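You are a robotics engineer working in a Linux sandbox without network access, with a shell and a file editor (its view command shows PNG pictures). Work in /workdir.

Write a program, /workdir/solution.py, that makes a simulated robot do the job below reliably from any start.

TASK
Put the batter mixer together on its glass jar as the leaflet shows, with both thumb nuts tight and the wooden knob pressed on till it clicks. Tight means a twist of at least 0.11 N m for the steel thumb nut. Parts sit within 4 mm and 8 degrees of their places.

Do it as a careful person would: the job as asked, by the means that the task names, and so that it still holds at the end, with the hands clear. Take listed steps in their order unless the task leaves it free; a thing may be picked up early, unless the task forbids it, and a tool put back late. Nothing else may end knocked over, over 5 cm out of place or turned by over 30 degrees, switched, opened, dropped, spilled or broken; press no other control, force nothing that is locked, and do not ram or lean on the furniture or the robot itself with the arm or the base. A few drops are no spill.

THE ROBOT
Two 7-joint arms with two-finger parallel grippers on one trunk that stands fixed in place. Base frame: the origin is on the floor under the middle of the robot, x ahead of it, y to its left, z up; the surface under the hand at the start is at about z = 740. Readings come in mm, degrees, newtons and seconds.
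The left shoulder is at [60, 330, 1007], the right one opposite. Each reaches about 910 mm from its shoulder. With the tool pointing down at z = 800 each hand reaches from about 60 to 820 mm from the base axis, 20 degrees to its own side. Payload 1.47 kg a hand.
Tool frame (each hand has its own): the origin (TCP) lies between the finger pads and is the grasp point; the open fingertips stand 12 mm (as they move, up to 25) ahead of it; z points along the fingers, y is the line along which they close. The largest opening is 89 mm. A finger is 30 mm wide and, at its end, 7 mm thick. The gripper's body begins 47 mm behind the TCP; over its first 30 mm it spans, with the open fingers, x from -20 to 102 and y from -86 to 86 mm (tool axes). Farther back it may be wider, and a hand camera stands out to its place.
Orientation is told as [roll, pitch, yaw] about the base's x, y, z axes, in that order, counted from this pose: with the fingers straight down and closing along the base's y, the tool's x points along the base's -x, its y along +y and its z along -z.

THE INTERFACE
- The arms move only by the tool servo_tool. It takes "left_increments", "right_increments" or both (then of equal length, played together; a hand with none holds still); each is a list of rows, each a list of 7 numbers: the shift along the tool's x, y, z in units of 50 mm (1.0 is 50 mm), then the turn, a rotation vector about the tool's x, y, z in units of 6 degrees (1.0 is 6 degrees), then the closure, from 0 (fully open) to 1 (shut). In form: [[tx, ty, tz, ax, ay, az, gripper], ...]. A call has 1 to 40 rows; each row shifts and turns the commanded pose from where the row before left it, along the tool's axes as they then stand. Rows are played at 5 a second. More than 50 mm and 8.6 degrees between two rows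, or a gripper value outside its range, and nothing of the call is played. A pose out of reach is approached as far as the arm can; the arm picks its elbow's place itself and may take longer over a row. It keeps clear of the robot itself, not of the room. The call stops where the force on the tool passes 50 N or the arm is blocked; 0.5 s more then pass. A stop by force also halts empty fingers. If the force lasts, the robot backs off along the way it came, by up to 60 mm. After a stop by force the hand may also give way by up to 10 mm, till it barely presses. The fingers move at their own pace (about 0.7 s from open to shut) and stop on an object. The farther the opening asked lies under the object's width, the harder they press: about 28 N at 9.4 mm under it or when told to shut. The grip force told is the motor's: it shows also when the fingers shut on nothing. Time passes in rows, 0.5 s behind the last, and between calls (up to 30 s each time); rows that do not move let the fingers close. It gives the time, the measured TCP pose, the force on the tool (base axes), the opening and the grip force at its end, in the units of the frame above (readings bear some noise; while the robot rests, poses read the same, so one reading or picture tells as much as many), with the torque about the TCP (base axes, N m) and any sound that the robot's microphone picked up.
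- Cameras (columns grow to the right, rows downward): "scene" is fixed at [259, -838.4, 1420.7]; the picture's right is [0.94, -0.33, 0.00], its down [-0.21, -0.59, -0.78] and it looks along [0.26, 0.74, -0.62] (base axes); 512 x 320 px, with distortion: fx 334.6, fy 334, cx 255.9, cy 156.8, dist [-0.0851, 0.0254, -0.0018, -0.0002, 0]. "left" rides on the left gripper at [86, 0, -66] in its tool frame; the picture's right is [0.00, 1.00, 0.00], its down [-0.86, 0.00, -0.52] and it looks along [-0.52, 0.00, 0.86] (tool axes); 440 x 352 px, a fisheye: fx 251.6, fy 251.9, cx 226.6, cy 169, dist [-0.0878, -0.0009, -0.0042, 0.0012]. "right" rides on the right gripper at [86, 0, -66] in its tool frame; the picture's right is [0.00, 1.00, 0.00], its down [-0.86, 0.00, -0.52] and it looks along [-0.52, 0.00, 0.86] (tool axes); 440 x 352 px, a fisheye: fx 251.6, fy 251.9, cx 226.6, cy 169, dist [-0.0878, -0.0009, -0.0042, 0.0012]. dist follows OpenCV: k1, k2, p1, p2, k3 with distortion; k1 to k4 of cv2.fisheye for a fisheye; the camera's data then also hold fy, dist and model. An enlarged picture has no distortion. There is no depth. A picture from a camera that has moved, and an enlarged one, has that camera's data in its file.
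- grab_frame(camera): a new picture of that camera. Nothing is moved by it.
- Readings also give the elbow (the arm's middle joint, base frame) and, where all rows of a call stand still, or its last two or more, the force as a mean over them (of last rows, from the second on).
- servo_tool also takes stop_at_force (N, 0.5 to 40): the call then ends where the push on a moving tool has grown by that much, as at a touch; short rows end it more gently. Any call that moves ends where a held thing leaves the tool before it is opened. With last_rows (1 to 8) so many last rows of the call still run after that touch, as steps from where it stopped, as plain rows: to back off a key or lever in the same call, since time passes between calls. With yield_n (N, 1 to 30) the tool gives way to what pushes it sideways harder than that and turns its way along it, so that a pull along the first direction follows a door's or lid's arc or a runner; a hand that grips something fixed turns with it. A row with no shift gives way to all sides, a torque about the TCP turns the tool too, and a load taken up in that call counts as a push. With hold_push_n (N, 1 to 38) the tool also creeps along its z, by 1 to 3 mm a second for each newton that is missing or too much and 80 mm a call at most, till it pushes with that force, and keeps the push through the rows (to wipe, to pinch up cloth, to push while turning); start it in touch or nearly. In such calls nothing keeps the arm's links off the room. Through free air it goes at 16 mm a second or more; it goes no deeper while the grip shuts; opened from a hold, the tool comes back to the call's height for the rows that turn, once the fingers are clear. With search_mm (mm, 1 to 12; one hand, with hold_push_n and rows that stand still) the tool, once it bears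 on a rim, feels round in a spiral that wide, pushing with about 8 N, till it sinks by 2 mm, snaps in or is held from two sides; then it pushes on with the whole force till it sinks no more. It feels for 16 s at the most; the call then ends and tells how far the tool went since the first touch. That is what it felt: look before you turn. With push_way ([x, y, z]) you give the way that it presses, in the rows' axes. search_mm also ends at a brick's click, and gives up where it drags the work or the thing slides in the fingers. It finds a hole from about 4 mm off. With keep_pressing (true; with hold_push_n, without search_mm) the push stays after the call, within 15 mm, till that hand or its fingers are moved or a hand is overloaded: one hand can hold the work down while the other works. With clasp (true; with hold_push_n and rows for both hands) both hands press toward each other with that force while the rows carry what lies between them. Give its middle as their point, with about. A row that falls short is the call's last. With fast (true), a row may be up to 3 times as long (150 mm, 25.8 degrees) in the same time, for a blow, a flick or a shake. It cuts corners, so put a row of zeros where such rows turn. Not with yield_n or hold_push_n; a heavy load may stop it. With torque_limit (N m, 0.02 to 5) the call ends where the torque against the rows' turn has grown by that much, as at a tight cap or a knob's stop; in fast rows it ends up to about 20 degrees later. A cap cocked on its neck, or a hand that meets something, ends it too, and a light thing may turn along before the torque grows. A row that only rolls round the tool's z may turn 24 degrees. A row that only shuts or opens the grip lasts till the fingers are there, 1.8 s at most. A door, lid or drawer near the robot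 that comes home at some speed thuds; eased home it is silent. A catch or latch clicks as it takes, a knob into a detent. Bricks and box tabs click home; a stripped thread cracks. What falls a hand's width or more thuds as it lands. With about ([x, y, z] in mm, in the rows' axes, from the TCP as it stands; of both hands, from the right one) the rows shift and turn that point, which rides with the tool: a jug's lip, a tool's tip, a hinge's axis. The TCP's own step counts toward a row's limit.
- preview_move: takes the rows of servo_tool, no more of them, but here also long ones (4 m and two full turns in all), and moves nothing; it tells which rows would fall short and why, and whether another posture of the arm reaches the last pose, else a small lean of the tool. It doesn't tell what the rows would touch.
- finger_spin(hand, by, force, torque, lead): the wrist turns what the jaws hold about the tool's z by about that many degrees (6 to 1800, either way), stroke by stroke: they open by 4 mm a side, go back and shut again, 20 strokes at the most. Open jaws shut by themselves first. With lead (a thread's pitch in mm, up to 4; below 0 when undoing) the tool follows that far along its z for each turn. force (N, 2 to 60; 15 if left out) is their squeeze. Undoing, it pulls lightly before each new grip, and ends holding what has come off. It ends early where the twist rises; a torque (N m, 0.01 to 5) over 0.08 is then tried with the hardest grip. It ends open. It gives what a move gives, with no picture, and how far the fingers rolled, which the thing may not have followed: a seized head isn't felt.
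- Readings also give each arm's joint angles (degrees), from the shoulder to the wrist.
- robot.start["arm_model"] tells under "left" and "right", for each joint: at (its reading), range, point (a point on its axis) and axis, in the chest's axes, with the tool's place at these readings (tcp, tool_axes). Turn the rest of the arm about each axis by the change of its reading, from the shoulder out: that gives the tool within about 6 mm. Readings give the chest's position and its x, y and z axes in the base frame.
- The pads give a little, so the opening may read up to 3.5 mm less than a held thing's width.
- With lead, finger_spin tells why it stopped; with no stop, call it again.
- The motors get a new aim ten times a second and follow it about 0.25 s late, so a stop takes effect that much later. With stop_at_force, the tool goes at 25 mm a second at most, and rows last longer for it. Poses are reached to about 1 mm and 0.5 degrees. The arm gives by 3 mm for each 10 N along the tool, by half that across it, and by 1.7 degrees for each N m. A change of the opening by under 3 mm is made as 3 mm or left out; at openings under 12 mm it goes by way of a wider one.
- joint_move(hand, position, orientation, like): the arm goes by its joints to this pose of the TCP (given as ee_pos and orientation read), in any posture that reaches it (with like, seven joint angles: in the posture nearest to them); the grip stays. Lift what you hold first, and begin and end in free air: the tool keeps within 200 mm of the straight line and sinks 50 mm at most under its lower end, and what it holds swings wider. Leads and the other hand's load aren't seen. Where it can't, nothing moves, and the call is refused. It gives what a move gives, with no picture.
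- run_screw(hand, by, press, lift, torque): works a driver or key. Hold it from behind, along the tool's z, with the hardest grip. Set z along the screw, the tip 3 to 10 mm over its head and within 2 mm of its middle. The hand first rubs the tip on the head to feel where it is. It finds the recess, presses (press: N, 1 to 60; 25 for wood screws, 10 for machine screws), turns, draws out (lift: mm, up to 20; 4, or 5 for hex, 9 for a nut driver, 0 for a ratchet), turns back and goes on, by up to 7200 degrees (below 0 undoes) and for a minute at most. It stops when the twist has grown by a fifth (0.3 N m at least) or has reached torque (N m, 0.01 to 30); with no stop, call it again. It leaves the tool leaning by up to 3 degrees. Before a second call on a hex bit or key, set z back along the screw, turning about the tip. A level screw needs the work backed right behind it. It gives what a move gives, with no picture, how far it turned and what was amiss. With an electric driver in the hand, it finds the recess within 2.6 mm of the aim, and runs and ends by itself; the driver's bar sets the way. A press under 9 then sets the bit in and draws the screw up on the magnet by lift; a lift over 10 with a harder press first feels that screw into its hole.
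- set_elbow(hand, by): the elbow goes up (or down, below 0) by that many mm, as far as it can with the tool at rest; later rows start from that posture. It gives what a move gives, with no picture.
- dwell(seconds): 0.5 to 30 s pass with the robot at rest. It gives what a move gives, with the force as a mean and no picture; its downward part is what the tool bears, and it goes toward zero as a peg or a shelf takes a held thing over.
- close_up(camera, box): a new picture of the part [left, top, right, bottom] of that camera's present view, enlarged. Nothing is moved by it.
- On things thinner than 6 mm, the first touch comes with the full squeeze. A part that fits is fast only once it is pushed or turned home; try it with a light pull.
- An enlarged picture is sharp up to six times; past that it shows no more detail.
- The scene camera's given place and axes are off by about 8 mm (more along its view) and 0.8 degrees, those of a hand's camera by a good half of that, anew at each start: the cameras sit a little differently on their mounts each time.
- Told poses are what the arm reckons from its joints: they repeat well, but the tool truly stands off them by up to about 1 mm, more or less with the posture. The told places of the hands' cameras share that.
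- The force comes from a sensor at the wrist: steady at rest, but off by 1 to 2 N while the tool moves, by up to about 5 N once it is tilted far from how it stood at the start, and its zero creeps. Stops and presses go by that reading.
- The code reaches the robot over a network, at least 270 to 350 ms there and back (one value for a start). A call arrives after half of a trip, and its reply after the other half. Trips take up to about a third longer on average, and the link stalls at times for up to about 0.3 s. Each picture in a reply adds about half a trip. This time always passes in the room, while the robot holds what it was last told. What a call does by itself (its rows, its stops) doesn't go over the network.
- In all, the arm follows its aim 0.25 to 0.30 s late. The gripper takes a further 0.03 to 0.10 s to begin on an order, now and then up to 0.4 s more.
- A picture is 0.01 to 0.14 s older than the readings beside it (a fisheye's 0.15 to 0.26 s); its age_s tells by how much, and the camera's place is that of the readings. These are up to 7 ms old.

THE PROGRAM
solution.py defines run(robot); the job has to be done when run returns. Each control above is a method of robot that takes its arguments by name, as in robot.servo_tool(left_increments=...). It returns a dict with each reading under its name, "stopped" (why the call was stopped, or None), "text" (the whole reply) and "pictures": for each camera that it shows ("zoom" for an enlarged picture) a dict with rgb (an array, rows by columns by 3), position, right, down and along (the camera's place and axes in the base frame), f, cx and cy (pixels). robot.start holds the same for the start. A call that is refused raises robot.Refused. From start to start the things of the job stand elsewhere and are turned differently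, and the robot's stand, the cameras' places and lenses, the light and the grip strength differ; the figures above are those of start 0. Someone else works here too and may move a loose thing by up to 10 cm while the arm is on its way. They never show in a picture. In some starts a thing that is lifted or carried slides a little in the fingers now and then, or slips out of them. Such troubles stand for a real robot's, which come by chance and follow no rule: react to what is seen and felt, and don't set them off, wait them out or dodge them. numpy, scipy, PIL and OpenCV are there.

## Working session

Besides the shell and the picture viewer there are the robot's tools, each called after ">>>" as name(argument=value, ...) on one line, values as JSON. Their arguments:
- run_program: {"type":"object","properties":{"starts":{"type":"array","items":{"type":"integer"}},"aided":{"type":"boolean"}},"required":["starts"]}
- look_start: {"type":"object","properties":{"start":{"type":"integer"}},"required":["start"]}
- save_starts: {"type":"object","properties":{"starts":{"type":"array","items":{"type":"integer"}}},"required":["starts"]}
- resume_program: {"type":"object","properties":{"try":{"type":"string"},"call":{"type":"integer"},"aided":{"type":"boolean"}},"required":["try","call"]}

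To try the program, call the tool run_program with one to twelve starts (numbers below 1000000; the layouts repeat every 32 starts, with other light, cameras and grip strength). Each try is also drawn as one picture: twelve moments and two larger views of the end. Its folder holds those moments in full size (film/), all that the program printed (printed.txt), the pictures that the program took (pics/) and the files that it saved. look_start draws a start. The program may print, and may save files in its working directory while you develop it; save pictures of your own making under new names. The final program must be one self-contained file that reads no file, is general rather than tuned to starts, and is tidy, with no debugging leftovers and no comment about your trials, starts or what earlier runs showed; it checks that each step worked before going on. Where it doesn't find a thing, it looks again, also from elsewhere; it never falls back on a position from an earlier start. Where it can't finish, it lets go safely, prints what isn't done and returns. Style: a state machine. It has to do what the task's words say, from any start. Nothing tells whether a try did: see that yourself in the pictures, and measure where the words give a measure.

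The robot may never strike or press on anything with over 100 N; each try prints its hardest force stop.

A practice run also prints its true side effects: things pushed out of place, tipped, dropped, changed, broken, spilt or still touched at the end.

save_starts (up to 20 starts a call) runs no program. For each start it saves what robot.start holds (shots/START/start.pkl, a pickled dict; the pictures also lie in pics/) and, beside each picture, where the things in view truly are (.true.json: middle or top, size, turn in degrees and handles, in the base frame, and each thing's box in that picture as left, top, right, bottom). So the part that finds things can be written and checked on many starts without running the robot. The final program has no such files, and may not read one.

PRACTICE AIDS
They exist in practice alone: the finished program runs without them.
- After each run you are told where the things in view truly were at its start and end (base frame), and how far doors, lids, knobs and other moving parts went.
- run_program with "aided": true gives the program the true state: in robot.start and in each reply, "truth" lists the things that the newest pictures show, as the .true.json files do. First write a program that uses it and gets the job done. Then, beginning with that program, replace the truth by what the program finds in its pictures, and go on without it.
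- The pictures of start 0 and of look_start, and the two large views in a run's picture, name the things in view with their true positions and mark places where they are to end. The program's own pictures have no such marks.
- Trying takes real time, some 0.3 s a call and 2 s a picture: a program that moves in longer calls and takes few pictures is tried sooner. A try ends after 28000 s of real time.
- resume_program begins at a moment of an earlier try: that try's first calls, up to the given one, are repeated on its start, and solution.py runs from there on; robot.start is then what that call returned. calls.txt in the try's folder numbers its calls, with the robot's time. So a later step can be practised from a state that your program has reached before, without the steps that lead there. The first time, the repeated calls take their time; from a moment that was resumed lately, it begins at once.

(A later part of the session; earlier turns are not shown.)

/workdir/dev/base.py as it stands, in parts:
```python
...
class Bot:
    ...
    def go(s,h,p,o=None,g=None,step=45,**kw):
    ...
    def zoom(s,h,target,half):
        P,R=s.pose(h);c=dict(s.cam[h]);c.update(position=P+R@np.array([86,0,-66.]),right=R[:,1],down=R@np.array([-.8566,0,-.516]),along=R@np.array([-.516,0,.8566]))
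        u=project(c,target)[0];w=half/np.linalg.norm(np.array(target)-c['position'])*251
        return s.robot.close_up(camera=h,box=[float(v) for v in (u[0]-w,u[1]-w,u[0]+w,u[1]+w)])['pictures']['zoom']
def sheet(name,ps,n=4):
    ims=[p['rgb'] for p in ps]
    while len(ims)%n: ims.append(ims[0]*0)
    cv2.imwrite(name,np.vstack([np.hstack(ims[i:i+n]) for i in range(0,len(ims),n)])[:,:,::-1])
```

View /workdir/runs/005_start0/a.png

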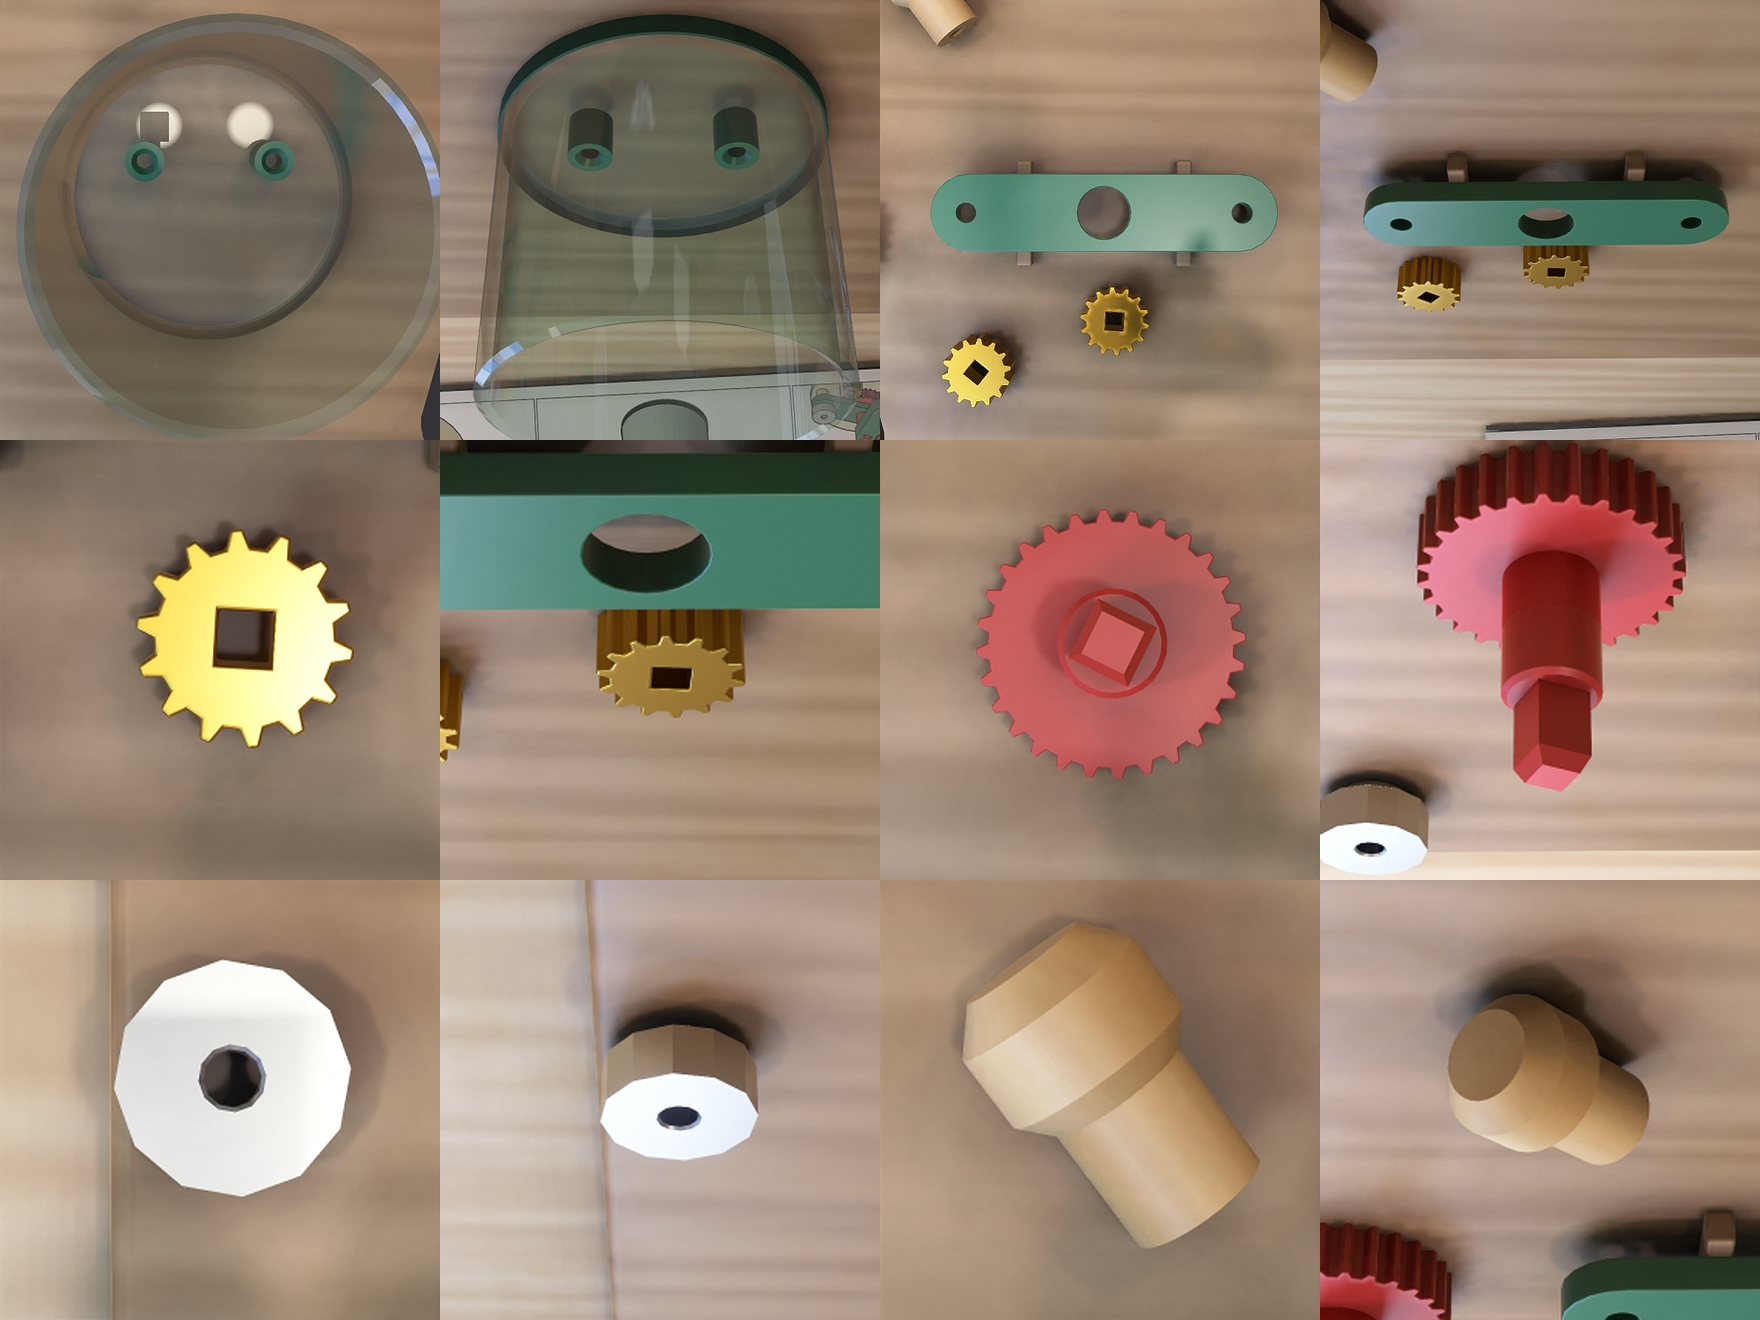

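View /workdir/runs/005_start0/b.png

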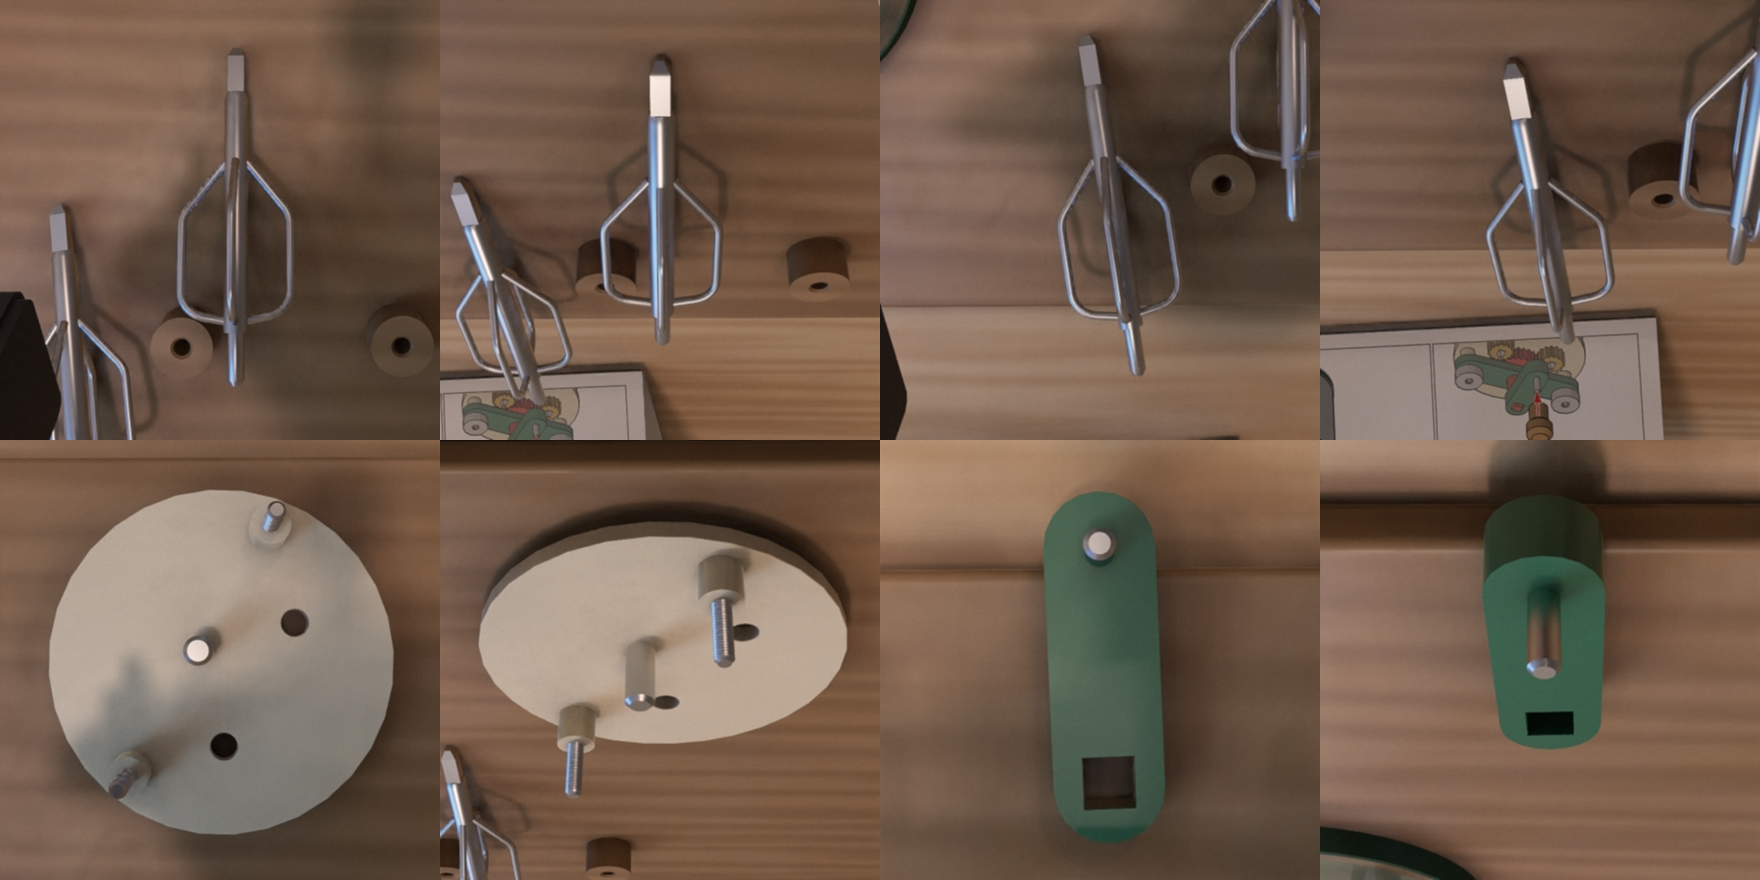

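```bash
cd /workdir && cat dev/base.py - > solution.py <<'EOF'
import pickle,os,sys
def short(r,h): 
    return {k:v for k,v in r.items() if k.startswith(h) or k in('stopped','time_s')}
def run(robot):
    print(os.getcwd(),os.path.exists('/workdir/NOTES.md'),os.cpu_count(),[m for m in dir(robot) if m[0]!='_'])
    b=Bot(robot)
    b.go('left',[350,350,1100],[0,0,0])
    b.go('right',[560,-80,1000],[0,31,0]); print(b.r['right_joint angles'])
    b.go('right',[604,-80,949],[0,-25,0]); print(b.r['text'])
    b.go('right',[604,-80,949],[0,-25,0]); print(short(b.r,'right'))
    b.go('right',[450,-220,900],[0,0,0]); print(short(b.r,'right'))
    for g in (0,.2,.4,.6,.75,.9,1):
        b.go('right',[440,-220,785],[0,0,0],g=g)
        b.r=robot.servo_tool(right_increments=[[0]*6+[g]]*3)
        p0=b.r['right_ee_pos']
        b.go('right',[440,-220,755],step=2,stop_at_force=3)
        r=robot.dwell(seconds=.5); 
        print(g,p0,b.r['right_finger_gap'],b.r['right_ee_pos'],b.r['right_force'],r['right_ee_pos'],r['right_force'],b.r['time_s'])
        b.r=r
    b.go('right',np.array(b.r['right_ee_pos'])-[0,0,4],step=2);print(short(b.r,'right'))
    b.r=robot.servo_tool(right_increments=[[0]*6+[1]]*3);print(short(b.r,'right'))
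    b.r=robot.servo_tool(right_increments=[[0,0,-.2,0,0,0,1]]);print(short(b.r,'right'))
    b.go('right',[450,-100,1000],[0,0,0],g=.7)
    r=robot.joint_move(hand='left',position=[450,200,1050],orientation=[-60,0,0]);b.r=r;print(r['text'])
    r=robot.joint_move(hand='left',position=[450,200,1020],orientation=[0,-59,-90]);b.r=r;print(short(r,'left'))
    ps=[b.zoom('left',[450,-100,1060],130),b.zoom('left',[450,-100,1000],50)]
    b.go('right',[450,-100,1000],[0,0,-90])
    ps+=[b.zoom('left',[450,-100,1060],130),b.zoom('left',[450,-100,1000],50)]
    b.go('right',[450,-100,1000],[0,0,-90],g=0);b.go('right',[450,-100,1000],[0,0,-90],g=0)
    ps+=[b.zoom('left',[450,-100,1060],130),robot.grab_frame(camera='left')['pictures']['left']]
    ps[-1]=dict(ps[-1],rgb=cv2.copyMakeBorder(ps[-1]['rgb'],0,88,0,0,0))
    sheet('a.png',ps,3);pickle.dump(ps,open('out.pkl','wb'))
EOF
```

```text
(no output)
```

>>> run_program(starts=[0])

```text
start 0: the program ran to its end; ended at 82 s after 48 calls; force stops 0; side effects: none; picture: runs/006_start0/film.png
truly, at the start (base frame, mm): wire beater middle [600.0, 112.0, 771.0], turned -89.0 degrees; wire beater middle [661.0, 49.0, 771.0], turned -81.0 degrees; cream gear plate middle [454.0, 204.0, 775.0], turned 150.0 degrees; small brass gear middle [629.0, -327.0, 758.0], turned 141.0 degrees; small brass gear middle [610.0, -276.0, 758.0], turned 177.0 degrees; large red gear middle [580.0, -392.0, 779.0], turned -116.0 degrees; green bridge middle [570.0, -280.0, 764.0], turned -90.0 degrees; green crank middle [396.0, 2.0, 767.0], turned -178.0 degrees; steel thumb nut middle [548.0, -495.0, 759.0], turned 65.0 degrees; steel thumb nut middle [684.0, -435.0, 759.0], turned -1.0 degrees; wooden crank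 knob middle [488.0, -345.0, 764.0], turned 107.0 degrees; glass mixer jar middle [565.0, -80.0, 807.0], turned -90.0 degrees; oak parts board middle [545.0, -80.0, 754.0], turned -90.0 degrees
truly, at the end (base frame, mm): wire beater middle [600.0, 112.0, 771.0], turned -89.0 degrees; wire beater middle [661.0, 49.0, 771.0], turned -81.0 degrees; cream gear plate middle [454.0, 204.0, 775.0], turned 150.0 degrees; small brass gear middle [629.0, -327.0, 758.0], turned 141.0 degrees; small brass gear middle [610.0, -276.0, 758.0], turned 177.0 degrees; large red gear middle [580.0, -392.0, 779.0], turned -116.0 degrees; green bridge middle [570.0, -280.0, 764.0], turned -90.0 degrees; green crank middle [396.0, 2.0, 767.0], turned -178.0 degrees; steel thumb nut middle [548.0, -495.0, 759.0], turned 65.0 degrees; steel thumb nut middle [684.0, -435.0, 759.0], turned -1.0 degrees; wooden crank knob middle [488.0, -345.0, 764.0], turned 107.0 degrees; glass mixer jar middle [565.0, -80.0, 807.0], turned -90.0 degrees; oak parts board middle [545.0, -80.0, 754.0], turned -90.0 degrees
7, 776.2] [-0.1, 0.1, 0.0] [439.7, -219.8, 776.2] [0.0, -0.1, 0.1] 57.6
go right [ 439.7 -219.8  772.2] err 4.001249804748512 None
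{'stopped': None, 'time_s': 60.6, 'right_ee_pos': [439.8, -219.8, 776.2], 'right_orientation': [-0.3, 0.0, -0.3], 'right_force': [-3.0, -2.8, 10.2], 'right_wrist_torque': [-0.02, 0.14, 0.01], 'right_finger_gap': 0.0, 'right_gripper_force': 21.5, 'right_joint angles': [112.9, -57.5, -96.4, 138.1, -71.1, 62.7, -115.1], 'right_elbow': [206.1, -540.1, 1160.0], "right joints allow a turn about the tool's z of": [330.0, -60.0]}
{'stopped': None, 'time_s': 62.0, 'right_ee_pos': [439.8, -219.8, 776.2], 'right_orientation': [-0.3, 0.0, -0.3], 'right_force': [-3.0, -2.7, 9.9], 'right_mean force': [-2.94, -2.74, 10.0], 'right_wrist_torque': [-0.01, 0.11, 0.02], 'right_finger_gap': 0.0, 'right_gripper_force': 21.7, 'right_joint angles': [112.9, -57.5, -96.4, 138.1, -71.1, 62.7, -115.1], 'right_elbow': [206.1, -540.1, 1160.0], "right joints allow a turn about the tool's z of": [330.0, -60.0]}
{'stopped': None, 'time_s': 63.2, 'right_ee_pos': [439.7, -220.0, 782.5], 'right_orientation': [-0.3, -0.1, -0.3], 'right_force': [0.0, 0.0, -0.1], 'right_wrist_torque': [0.01, 0.0, 0.0], 'right_finger_gap': 0.0, 'right_gripper_force': 21.2, 'right_joint angles': [112.1, -57.1, -95.1, 138.3, -70.2, 63.1, -115.4], 'right_elbow': [202.0, -541.0, 1162.1], "right joints allow a turn about the tool's z of": [330.0, -60.0]}
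time_s: 67.5
left_ee_pos: [450.1, 199.8, 1049.9]
left_orientation: [-60.1, 0.1, -0.3]
left_force: [1.5, 0.5, -0.3]
left_wrist_torque: [-0.01, 0.06, -0.16]
left_finger_gap: 88.8
left_gripper_force: 0.0
left_joint angles: [80.1, -61.9, -70.7, 135.4, 1.1, 53.7, -166.3]
left_elbow: [66.1, 585.1, 1161.1]
right_ee_pos: [449.9, -99.9, 999.9]
right_orientation: [0.0, 0.0, -0.1]
right_force: [0.1, -0.1, 0.1]
right_wrist_torque: [0.02, 0.01, 0.0]
right_finger_gap: 26.7
right_gripper_force: 0.0
right_joint angles: [127.4, -46.3, -73.7, 113.1, -44.2, 85.2, -114.9]
right_elbow: [222.1, -459.9, 1220.1]
chest position: [-0.0, -0.1, 1006.9]
chest axes: [[1.0, -0.0002, -0.0001], [0.0002, 1.0, 0.0], [0.0001, 0.0, 1.0]]
{'stopped': None, 'time_s': 72.9, 'left_ee_pos': [449.9, 200.4, 1020.0], 'left_orientation': [-0.4, -59.0, -89.6], 'left_force': [1.3, 0.4, 0.4], 'left_wrist_torque': [0.08, 0.05, -0.13], 'left_finger_gap': 88.8, 'left_gripper_force': 0.0, 'left_joint angles': [-11.9, -9.7, 1.4, 132.6, 58.6, 81.6, 56.7], 'left_elbow': [62.9, 329.1, 1305.0]}
```

```bash
cd /workdir && head -40 runs/006_start0/printed.txt | cut -c1-420
```

```text
/workdir/runs/006_start0 True 2 ['Refused', 'start']
go right [ 560.  -80. 1000.] err 18.883325978227475 None
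[175.5, -61.3, -102.7, 43.1, -39.9, 124.1, -132.7]
time_s: 7.5
left_ee_pos: [349.4, 350.2, 1100.3]
left_orientation: [0.0, 0.0, 0.0]
left_force: [0.4, 0.2, -0.3]
left_wrist_torque: [-0.03, 0.06, 0.01]
left_finger_gap: 88.8
left_gripper_force: 0.1
left_joint angles: [22.3, -38.3, -17.2, 126.5, -10.5, 90.5, -171.4]
left_elbow: [-66.1, 398.1, 1267.9]
right_ee_pos: [603.8, -79.5, 949.1]
right_orientation: [0.0, -25.0, -0.1]
right_force: [-0.3, 0.3, 0.6]
right_wrist_torque: [-0.04, -0.02, -0.01]
right_finger_gap: 88.8
right_gripper_force: 0.3
right_joint angles: [141.0, -47.9, -93.8, 108.0, -74.3, 65.2, -109.3]
right_elbow: [264.0, -427.0, 1201.1]
right joints allow a turn about the tool's z of: [300.0, -60.0]
chest position: [-0.1, -0.1, 1006.9]
chest axes: [[1.0, -0.0001, 0.0], [0.0001, 1.0, 0.0], [0.0, 0.0, 1.0]]
{'stopped': None, 'time_s': 8.6, 'right_ee_pos': [603.8, -80.3, 949.0], 'right_orientation': [0.0, -25.0, -0.2], 'right_force': [-0.4, 0.2, 0.6], 'right_wrist_torque': [-0.01, -0.02, -0.01], 'right_finger_gap': 88.8, 'right_gripper_force': 0.0, 'right_joint angles': [140.8, -47.9, -93.6, 108.1, -74.3, 65.2, -109.3], 'right_elbow': [263.0, -428.1, 1201.0], "right joints allow a turn about the tool's z of": [300.0, -60
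{'stopped': None, 'time_s': 10.5, 'right_ee_pos': [449.8, -219.7, 900.1], 'right_orientation': [0.2, -0.2, 0.1], 'right_force': [-0.1, 0.3, 0.1], 'right_wrist_torque': [-0.04, -0.01, 0.0], 'right_finger_gap': 88.8, 'right_gripper_force': 0.1, 'right_joint angles': [105.8, -56.0, -76.0, 132.0, -55.7, 76.7, -122.0], 'right_elbow': [172.9, -543.0, 1181.0], "right joints allow a turn about the tool's z of": [330.0, -60.0
go right [ 440. -220.  755.] err 9.30268778364614 stopped in row 13 (right hand): the force on the tool changed by as much as was asked; the commanded pose now lies on the row's line, as far along as the tool got
0 [439.6, -220.3, 785.0] 88.8 [439.8, -220.1, 764.3] [-0.3, -0.5, 0.9] [439.8, -220.0, 764.4] [-0.1, -0.4, 0.7] 17.0
go right [ 440. -220.  755.] err 15.301633899685308 stopped in row 9 (right hand): the force on the tool changed by as much as was asked; the commanded pose now lies on the row's line, as far along as the tool got
0.2 [439.9, -220.3, 784.4] 70.8 [439.8, -220.1, 770.3] [-0.3, -0.2, 0.7] [439.8, -220.1, 770.3] [-0.3, 0.0, 0.3] 24.3
go right [ 440. -220.  755.] err 19.403350226185143 stopped in row 7 (right hand): the force on the tool changed by as much as was asked; the commanded pose now lies on the row's line, as far along as the tool got
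0.4 [440.0, -220.6, 784.7] 52.8 [440.2, -220.3, 774.4] [-0.1, 0.1, 0.2] [440.1, -220.3, 774.4] [0.0, 0.1, 0.1] 31.1
go right [ 440. -220.  755.] err 21.40677462860762 stopped in row 7 (right hand): the force on the tool changed by as much as was asked; the commanded pose now lies on the row's line, as far along as the tool got
0.6 [439.5, -220.4, 785.6] 36.0 [440.2, -220.5, 776.4] [-0.3, -0.3, 0.1] [440.2, -220.5, 776.4] [-0.1, 0.0, -0.1] 37.8
go right [ 440. -220.  755.] err 22.00772591614136 stopped in row 6 (right hand): the force on the tool changed by as much as was asked; the commanded pose now lies on the row's line, as far along as the tool got
0.75 [439.3, -220.0, 785.0] 21.9 [439.5, -219.7, 777.0] [-0.3, -0.1, 0.0] [439.6, -219.7, 777.0] [-0.1, -0.2, -0.1] 44.5
go right [ 440. -220.  755.] err 22.005681084665387 stopped in row 6 (right hand): the force on the tool changed by as much as was asked; the commanded pose now lies on the row's line, as far along as the tool got
0.9 [440.4, -219.9, 785.4] 8.1 [440.5, -220.0, 777.0] [-0.3, -0.2, 0.0] [440.6, -220.0, 777.0] [-0.1, -0.1, -0.1] 51.4
go right [ 440. -220.  755.] err 21.20424485804675 stopped in row 7 (right hand): the force on the tool changed by as much as was asked; the commanded pose now lies on the row's line, as far along as the tool got
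1 [439.6, -219.8, 785.2] 0.0 [439.7, -219.7, 776.2] [-0.1, 0.1, 0.0] [439.7, -219.8, 776.2] [0.0, -0.1, 0.1] 57.6
go right [ 439.7 -219.8  772.2] err 4.001249804748512 None
```

View /workdir/runs/006_start0/a.png

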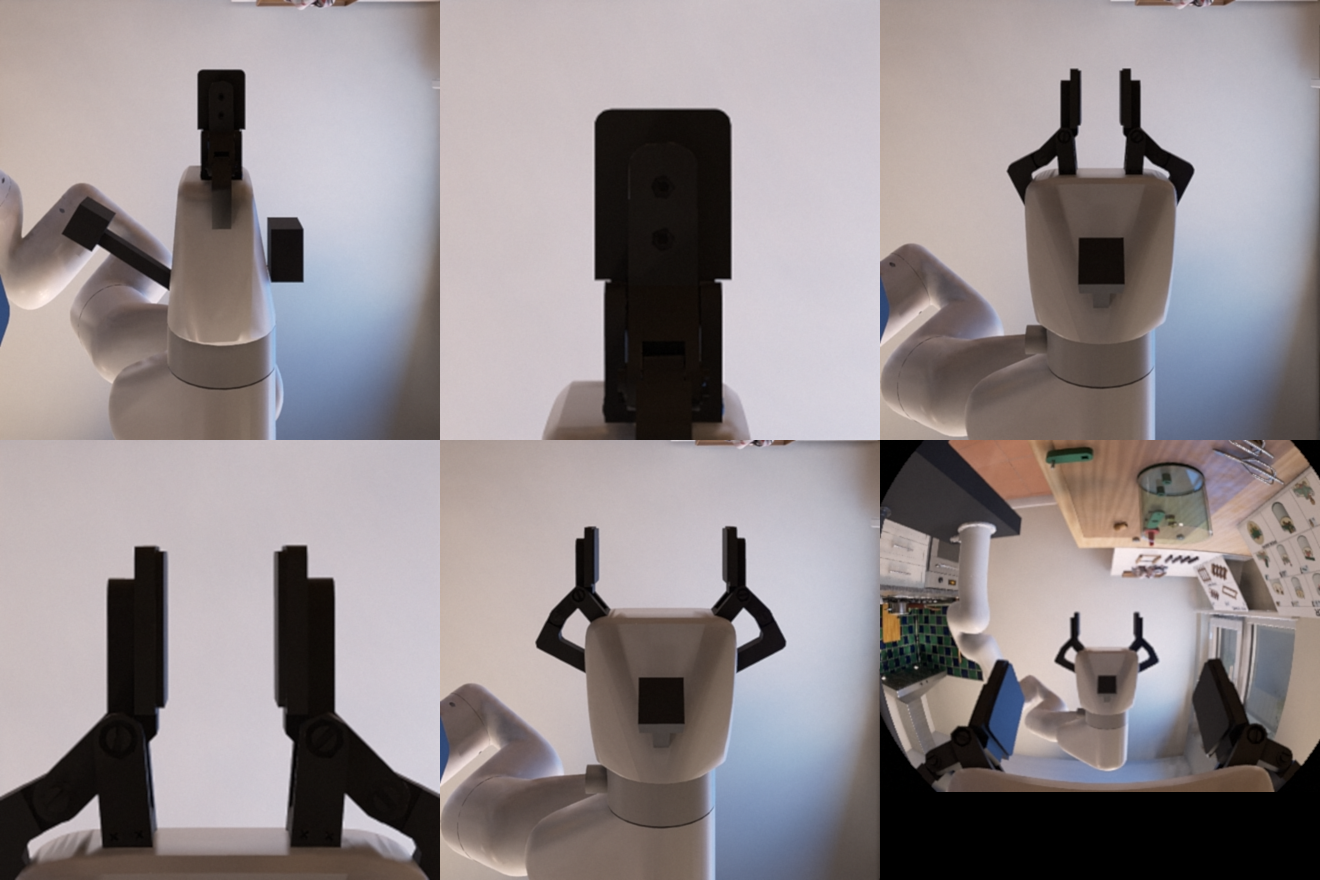

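```bash
cd /workdir
mkdir -p src && cat > src/10_geometry.py <<'EOF'
# ---------------------------------------------------------------- geometry

X, Y, Z = np.eye(3)


def unit(v):
    v = np.asarray(v, float)
    return v / (np.linalg.norm(v, axis=-1, keepdims=True) + 1e-12)


def norm(v):
    return float(np.linalg.norm(v))


def turn(axis, degrees):
    """Rotation matrix about an axis."""
    return cv2.Rodrigues(unit(axis) * np.radians(degrees))[0]


def rotvec(R):
    """Rotation vector of a matrix, in degrees."""
    return Rotation.from_matrix(R).as_rotvec(degrees=True)


def pose(p=(0, 0, 0), R=np.eye(3)):
    T = np.eye(4)
    T[:3, :3], T[:3, 3] = R, p
    return T


def inv(T):
    return pose(-T[:3, :3].T @ T[:3, 3], T[:3, :3].T)


def apply(T, points):
    return np.asarray(points, float) @ T[:3, :3].T + T[:3, 3]


def shifted(T, by):
    return pose(T[:3, 3] + by, T[:3, :3])


def frame(z, x=X):
    """Rotation with this z axis and its x axis as near to x as can be."""
    z = unit(z)
    y = np.cross(z, x)
    y = unit(y if norm(y) > 1e-6 else np.cross(z, np.roll(x, 1)))
    return np.column_stack([np.cross(y, z), y, z])


def heading(degrees):
    return np.array([np.cos(np.radians(degrees)), np.sin(np.radians(degrees)), 0.0])


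def bearing(v):
    return float(np.degrees(np.arctan2(v[1], v[0])))


def angle(a, b):
    return float(np.degrees(np.arccos(np.clip(unit(a) @ unit(b), -1, 1))))


def wrap(degrees, period=360.0):
    return (degrees + period / 2) % period - period / 2


def downward(side, lean=0.0):
    """Tool pointing down, its camera towards the bearing `side`, the fingers leaning away from it."""
    return frame(-Z, heading(side)) @ turn(Y, -lean)
EOF
cat > src/00_head.py <<'EOF'
import itertools

import cv2
import numpy as np
from scipy.spatial.transform import Rotation
EOF
cat > src/40_kin.py <<'EOF'
# ---------------------------------------------------------------- kinematics

class Chain:
    """Forward and inverse kinematics of one arm, from the robot's own description."""

    def __init__(self, model, chest):
        self.at = np.array(model["at"])
        self.low, self.high = np.array(model["range"]).T
        self.points = apply(chest, model["point"])
        self.axes = unit(np.array(model["axis"]) @ chest[:3, :3].T)
        self.tool = chest @ pose(model["tcp"], frame(model["tool_axes"][2], model["tool_axes"][0]))
        self.shoulder = self.points[0]

    def forward(self, q):
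        """Tool pose, and the joints' points and axes."""
        R, p = np.eye(3), np.zeros(3)
        points, axes = np.empty((7, 3)), np.empty((7, 3))
        for i, change in enumerate(np.radians(q - self.at)):
            points[i], axes[i] = R @ self.points[i] + p, R @ self.axes[i]
            R = R @ cv2.Rodrigues(self.axes[i] * change)[0]
            p = points[i] - R @ self.points[i]
        return pose(p, R) @ self.tool, points, axes

    def strain(self, q):
        """How awkward a posture is, and the slope of that."""
        easy = np.array([20, 10, 0, 95, 0, 75, 0])
        weight = np.array([0.3, 0.3, 0.8, 0.3, 0.3, 0.3, 0.1]) / 90 ** 2
        over = np.maximum(q - self.high + 35, 0) - np.maximum(self.low + 35 - q, 0)
        cost = weight @ (q - easy) ** 2 + over @ over / 25 ** 2
        return cost, 2 * weight * (q - easy) + 2 * over / 25 ** 2

    def descend(self, T, q, relax=True):
        """Posture for T found from q, or None. With relax the elbow is eased on the way."""
        q = np.array(q, float)
        for step in range(60):
            now, points, axes = self.forward(q)
            error = np.r_[(T[:3, 3] - now[:3, 3]) / 300,
                          cv2.Rodrigues(T[:3, :3] @ now[:3, :3].T)[0].ravel()]
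            J = np.vstack([np.cross(axes, now[:3, 3] - points).T / 300, axes.T])
            back = J.T @ np.linalg.inv(J @ J.T + (1e-4 + 0.02 * min(error @ error, 1)) * np.eye(6))
            dq = np.degrees(back @ error)
            if relax and step < 40:
                dq -= np.clip((np.eye(7) - back @ J) @ self.strain(q)[1] * 1500, -6, 6)
            if norm(error) < 1e-3 and np.abs(dq).max() < 0.3:
                return q
            q = np.clip(q + dq * min(1, 25 / np.abs(dq).max()), self.low + 4, self.high - 4)
        return None

    def postures(self, T):
        """Postures that reach T with the elbow up."""
        wrist = T[:3, 3] - 200 * T[:3, 2] - self.shoulder
        swing = bearing(wrist) * self.axes[0, 2]
        found = []
        for roll, bend in ((0, 75), (70, 75), (-70, 75), (0, -40)):
            q = np.array([swing, 15, 0, 95, roll, bend, 0], float)
            now = self.forward(q)
            spin = bearing(now[0][:3, :3].T @ T[:3, 0]) * np.sign(now[2][6] @ now[0][:3, 2])
            for q[6] in {np.clip(spin, -160, 160), np.clip(spin - 360 * np.sign(spin), -160, 160)}:
                if abs(wrap(q[6] - spin)) < 60:
                    end = self.descend(T, q)
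                    if end is not None and all(np.abs(end - f).max() > 15 for f in found):
                        found.append(end)
        return [q for q in found if self.forward(q)[1][3, 2] > self.shoulder[2] + 20]
EOF
cat > dev/load.py <<'EOF'
import glob,pickle,time,json,os,sys
for _f in sorted(glob.glob('/workdir/src/*.py')): exec(compile(open(_f).read(),_f,'exec'),globals())
np.set_printoptions(precision=2,suppress=True,linewidth=170)
def truth(s):
    seen={}
    for c in ['scene','left','right']:
        for t in json.load(open(f'/workdir/shots/{s%32}/pics/000_{c}.true.json'))['things']:
            seen[(t['name'],tuple(t['centre']))]=t
    return list(seen.values())
def sheet(name,ims,n=4):
    ims=list(ims)
    while len(ims)%n: ims.append(ims[0]*0)
    cv2.imwrite(name,np.vstack([np.hstack(ims[i:i+n]) for i in range(0,len(ims),n)])[:,:,::-1])
EOF
cat > dev/t_kin.py <<'EOF'
exec(open('/workdir/dev/load.py').read())
d=pickle.load(open('/workdir/shots/0/start.pkl','rb'))
chest=pose(d['chest position'],np.array(d['chest axes']).T)
C={h:Chain(d['arm_model'][h],chest) for h in ('left','right')}
print(C['right'].forward(np.array([141.0, -47.9, -93.8, 108.0, -74.3, 65.2, -109.3]))[0])
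print(C['left'].forward(np.array([80.1, -61.9, -70.7, 135.4, 1.1, 53.7, -166.3]))[0])
for h,p in [('left',(415,120,890)),('left',(615,-80,890)),('right',(615,120,890)),('right',(415,-80,890)),('right',(215,-300,775)),('right',(790,-300,775)),('left',(760,300,785))]:
  for side in (0,90,180,270):
    t=time.time();qs=C[h].postures(pose(p,downward(side)))
    print(h,p,side,f'{time.time()-t:.2f}',[(np.round(q).astype(int).tolist(),round(C[h].strain(q)[0],2)) for q in sorted(qs,key=lambda q:C[h].strain(q)[0])[:2]])
EOF
python3 dev/t_kin.py
```

```text
[[ -0.91   0.     0.42 604.08]
 [  0.     1.    -0.   -79.88]
 [ -0.42  -0.    -0.91 948.89]
 [  0.     0.     0.     1.  ]]
[[  -1.      0.     -0.01  449.55]
 [   0.01    0.5    -0.87  199.73]
 [   0.     -0.87   -0.5  1049.67]
 [   0.      0.      0.      1.  ]]
left (415, 120, 890) 0 0.01 [([29, -5, 2, 136, 0, 49, 30], np.float64(0.11)), ([82, 49, -81, 106, -128, -73, 165], np.float64(3.9))]
left (415, 120, 890) 90 0.02 [([28, -5, 3, 136, 0, 49, 120], np.float64(0.28))]
left (415, 120, 890) 180 0.03 [([37, -5, -6, 136, -1, 49, -149], np.float64(0.51)), ([74, 35, -62, 103, -146, -63, 0], np.float64(2.08))]
left (415, 120, 890) 270 0.01 [([29, -5, 1, 136, 0, 49, -60], np.float64(0.14))]
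left (615, -80, 890) 0 0.02 [([36, 52, 1, 52, -1, 76, 37], np.float64(0.16))]
left (615, -80, 890) 90 0.02 [([37, 52, -1, 52, 0, 76, 126], np.float64(0.34))]
left (615, -80, 890) 180 0.04 [([33, 52, 8, 52, -7, 76, -141], np.float64(0.39))]
left (615, -80, 890) 270 0.01 [([35, 52, 2, 52, -2, 76, -53], np.float64(0.18))]
right (615, 120, 890) 0 0.04 []
right (615, 120, 890) 90 0.04 []
right (615, 120, 890) 180 0.07 []
right (615, 120, 890) 270 0.05 []
right (415, -80, 890) 0 0.01 [([32, -1, 3, 132, 0, 49, 35], np.float64(0.1)), ([84, 59, -86, 101, -120, -81, 167], np.float64(4.57))]
right (415, -80, 890) 90 0.01 [([32, -1, 3, 132, 0, 49, -55], np.float64(0.12))]
right (415, -80, 890) 180 0.04 [([32, -1, 3, 132, 0, 49, -145], np.float64(0.38)), ([73, 37, -58, 97, -146, -65, 6], np.float64(2.07))]
right (415, -80, 890) 270 0.02 [([32, -1, 3, 132, 0, 49, 125], np.float64(0.28))]
right (215, -300, 775) 0 0.04 [([89, -19, -62, 165, 143, -29, -119], np.float64(2.72)), ([-69, -21, 63, 166, -140, -30, 137], np.float64(2.91))]
right (215, -300, 775) 90 0.04 []
right (215, -300, 775) 180 0.06 [([-66, -18, 62, 165, -145, -28, -37], np.float64(2.66))]
right (215, -300, 775) 270 0.05 []
right (790, -300, 775) 0 0.05 []
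right (790, -300, 775) 90 0.04 []
right (790, -300, 775) 180 0.07 []
right (790, -300, 775) 270 0.04 []
left (760, 300, 785) 0 0.03 [([3, 61, -1, 54, 1, 65, 2], np.float64(0.17))]
left (760, 300, 785) 90 0.01 [([4, 61, -3, 54, 3, 65, 91], np.float64(0.27))]
left (760, 300, 785) 180 0.02 [([-19, 71, 51, 51, -49, 75, -160], np.float64(1.59)), ([25, 73, -56, 51, 54, 77, 164], np.float64(1.9))]
left (760, 300, 785) 270 0.01 [([2, 61, 0, 54, 0, 65, -88], np.float64(0.27))]
```

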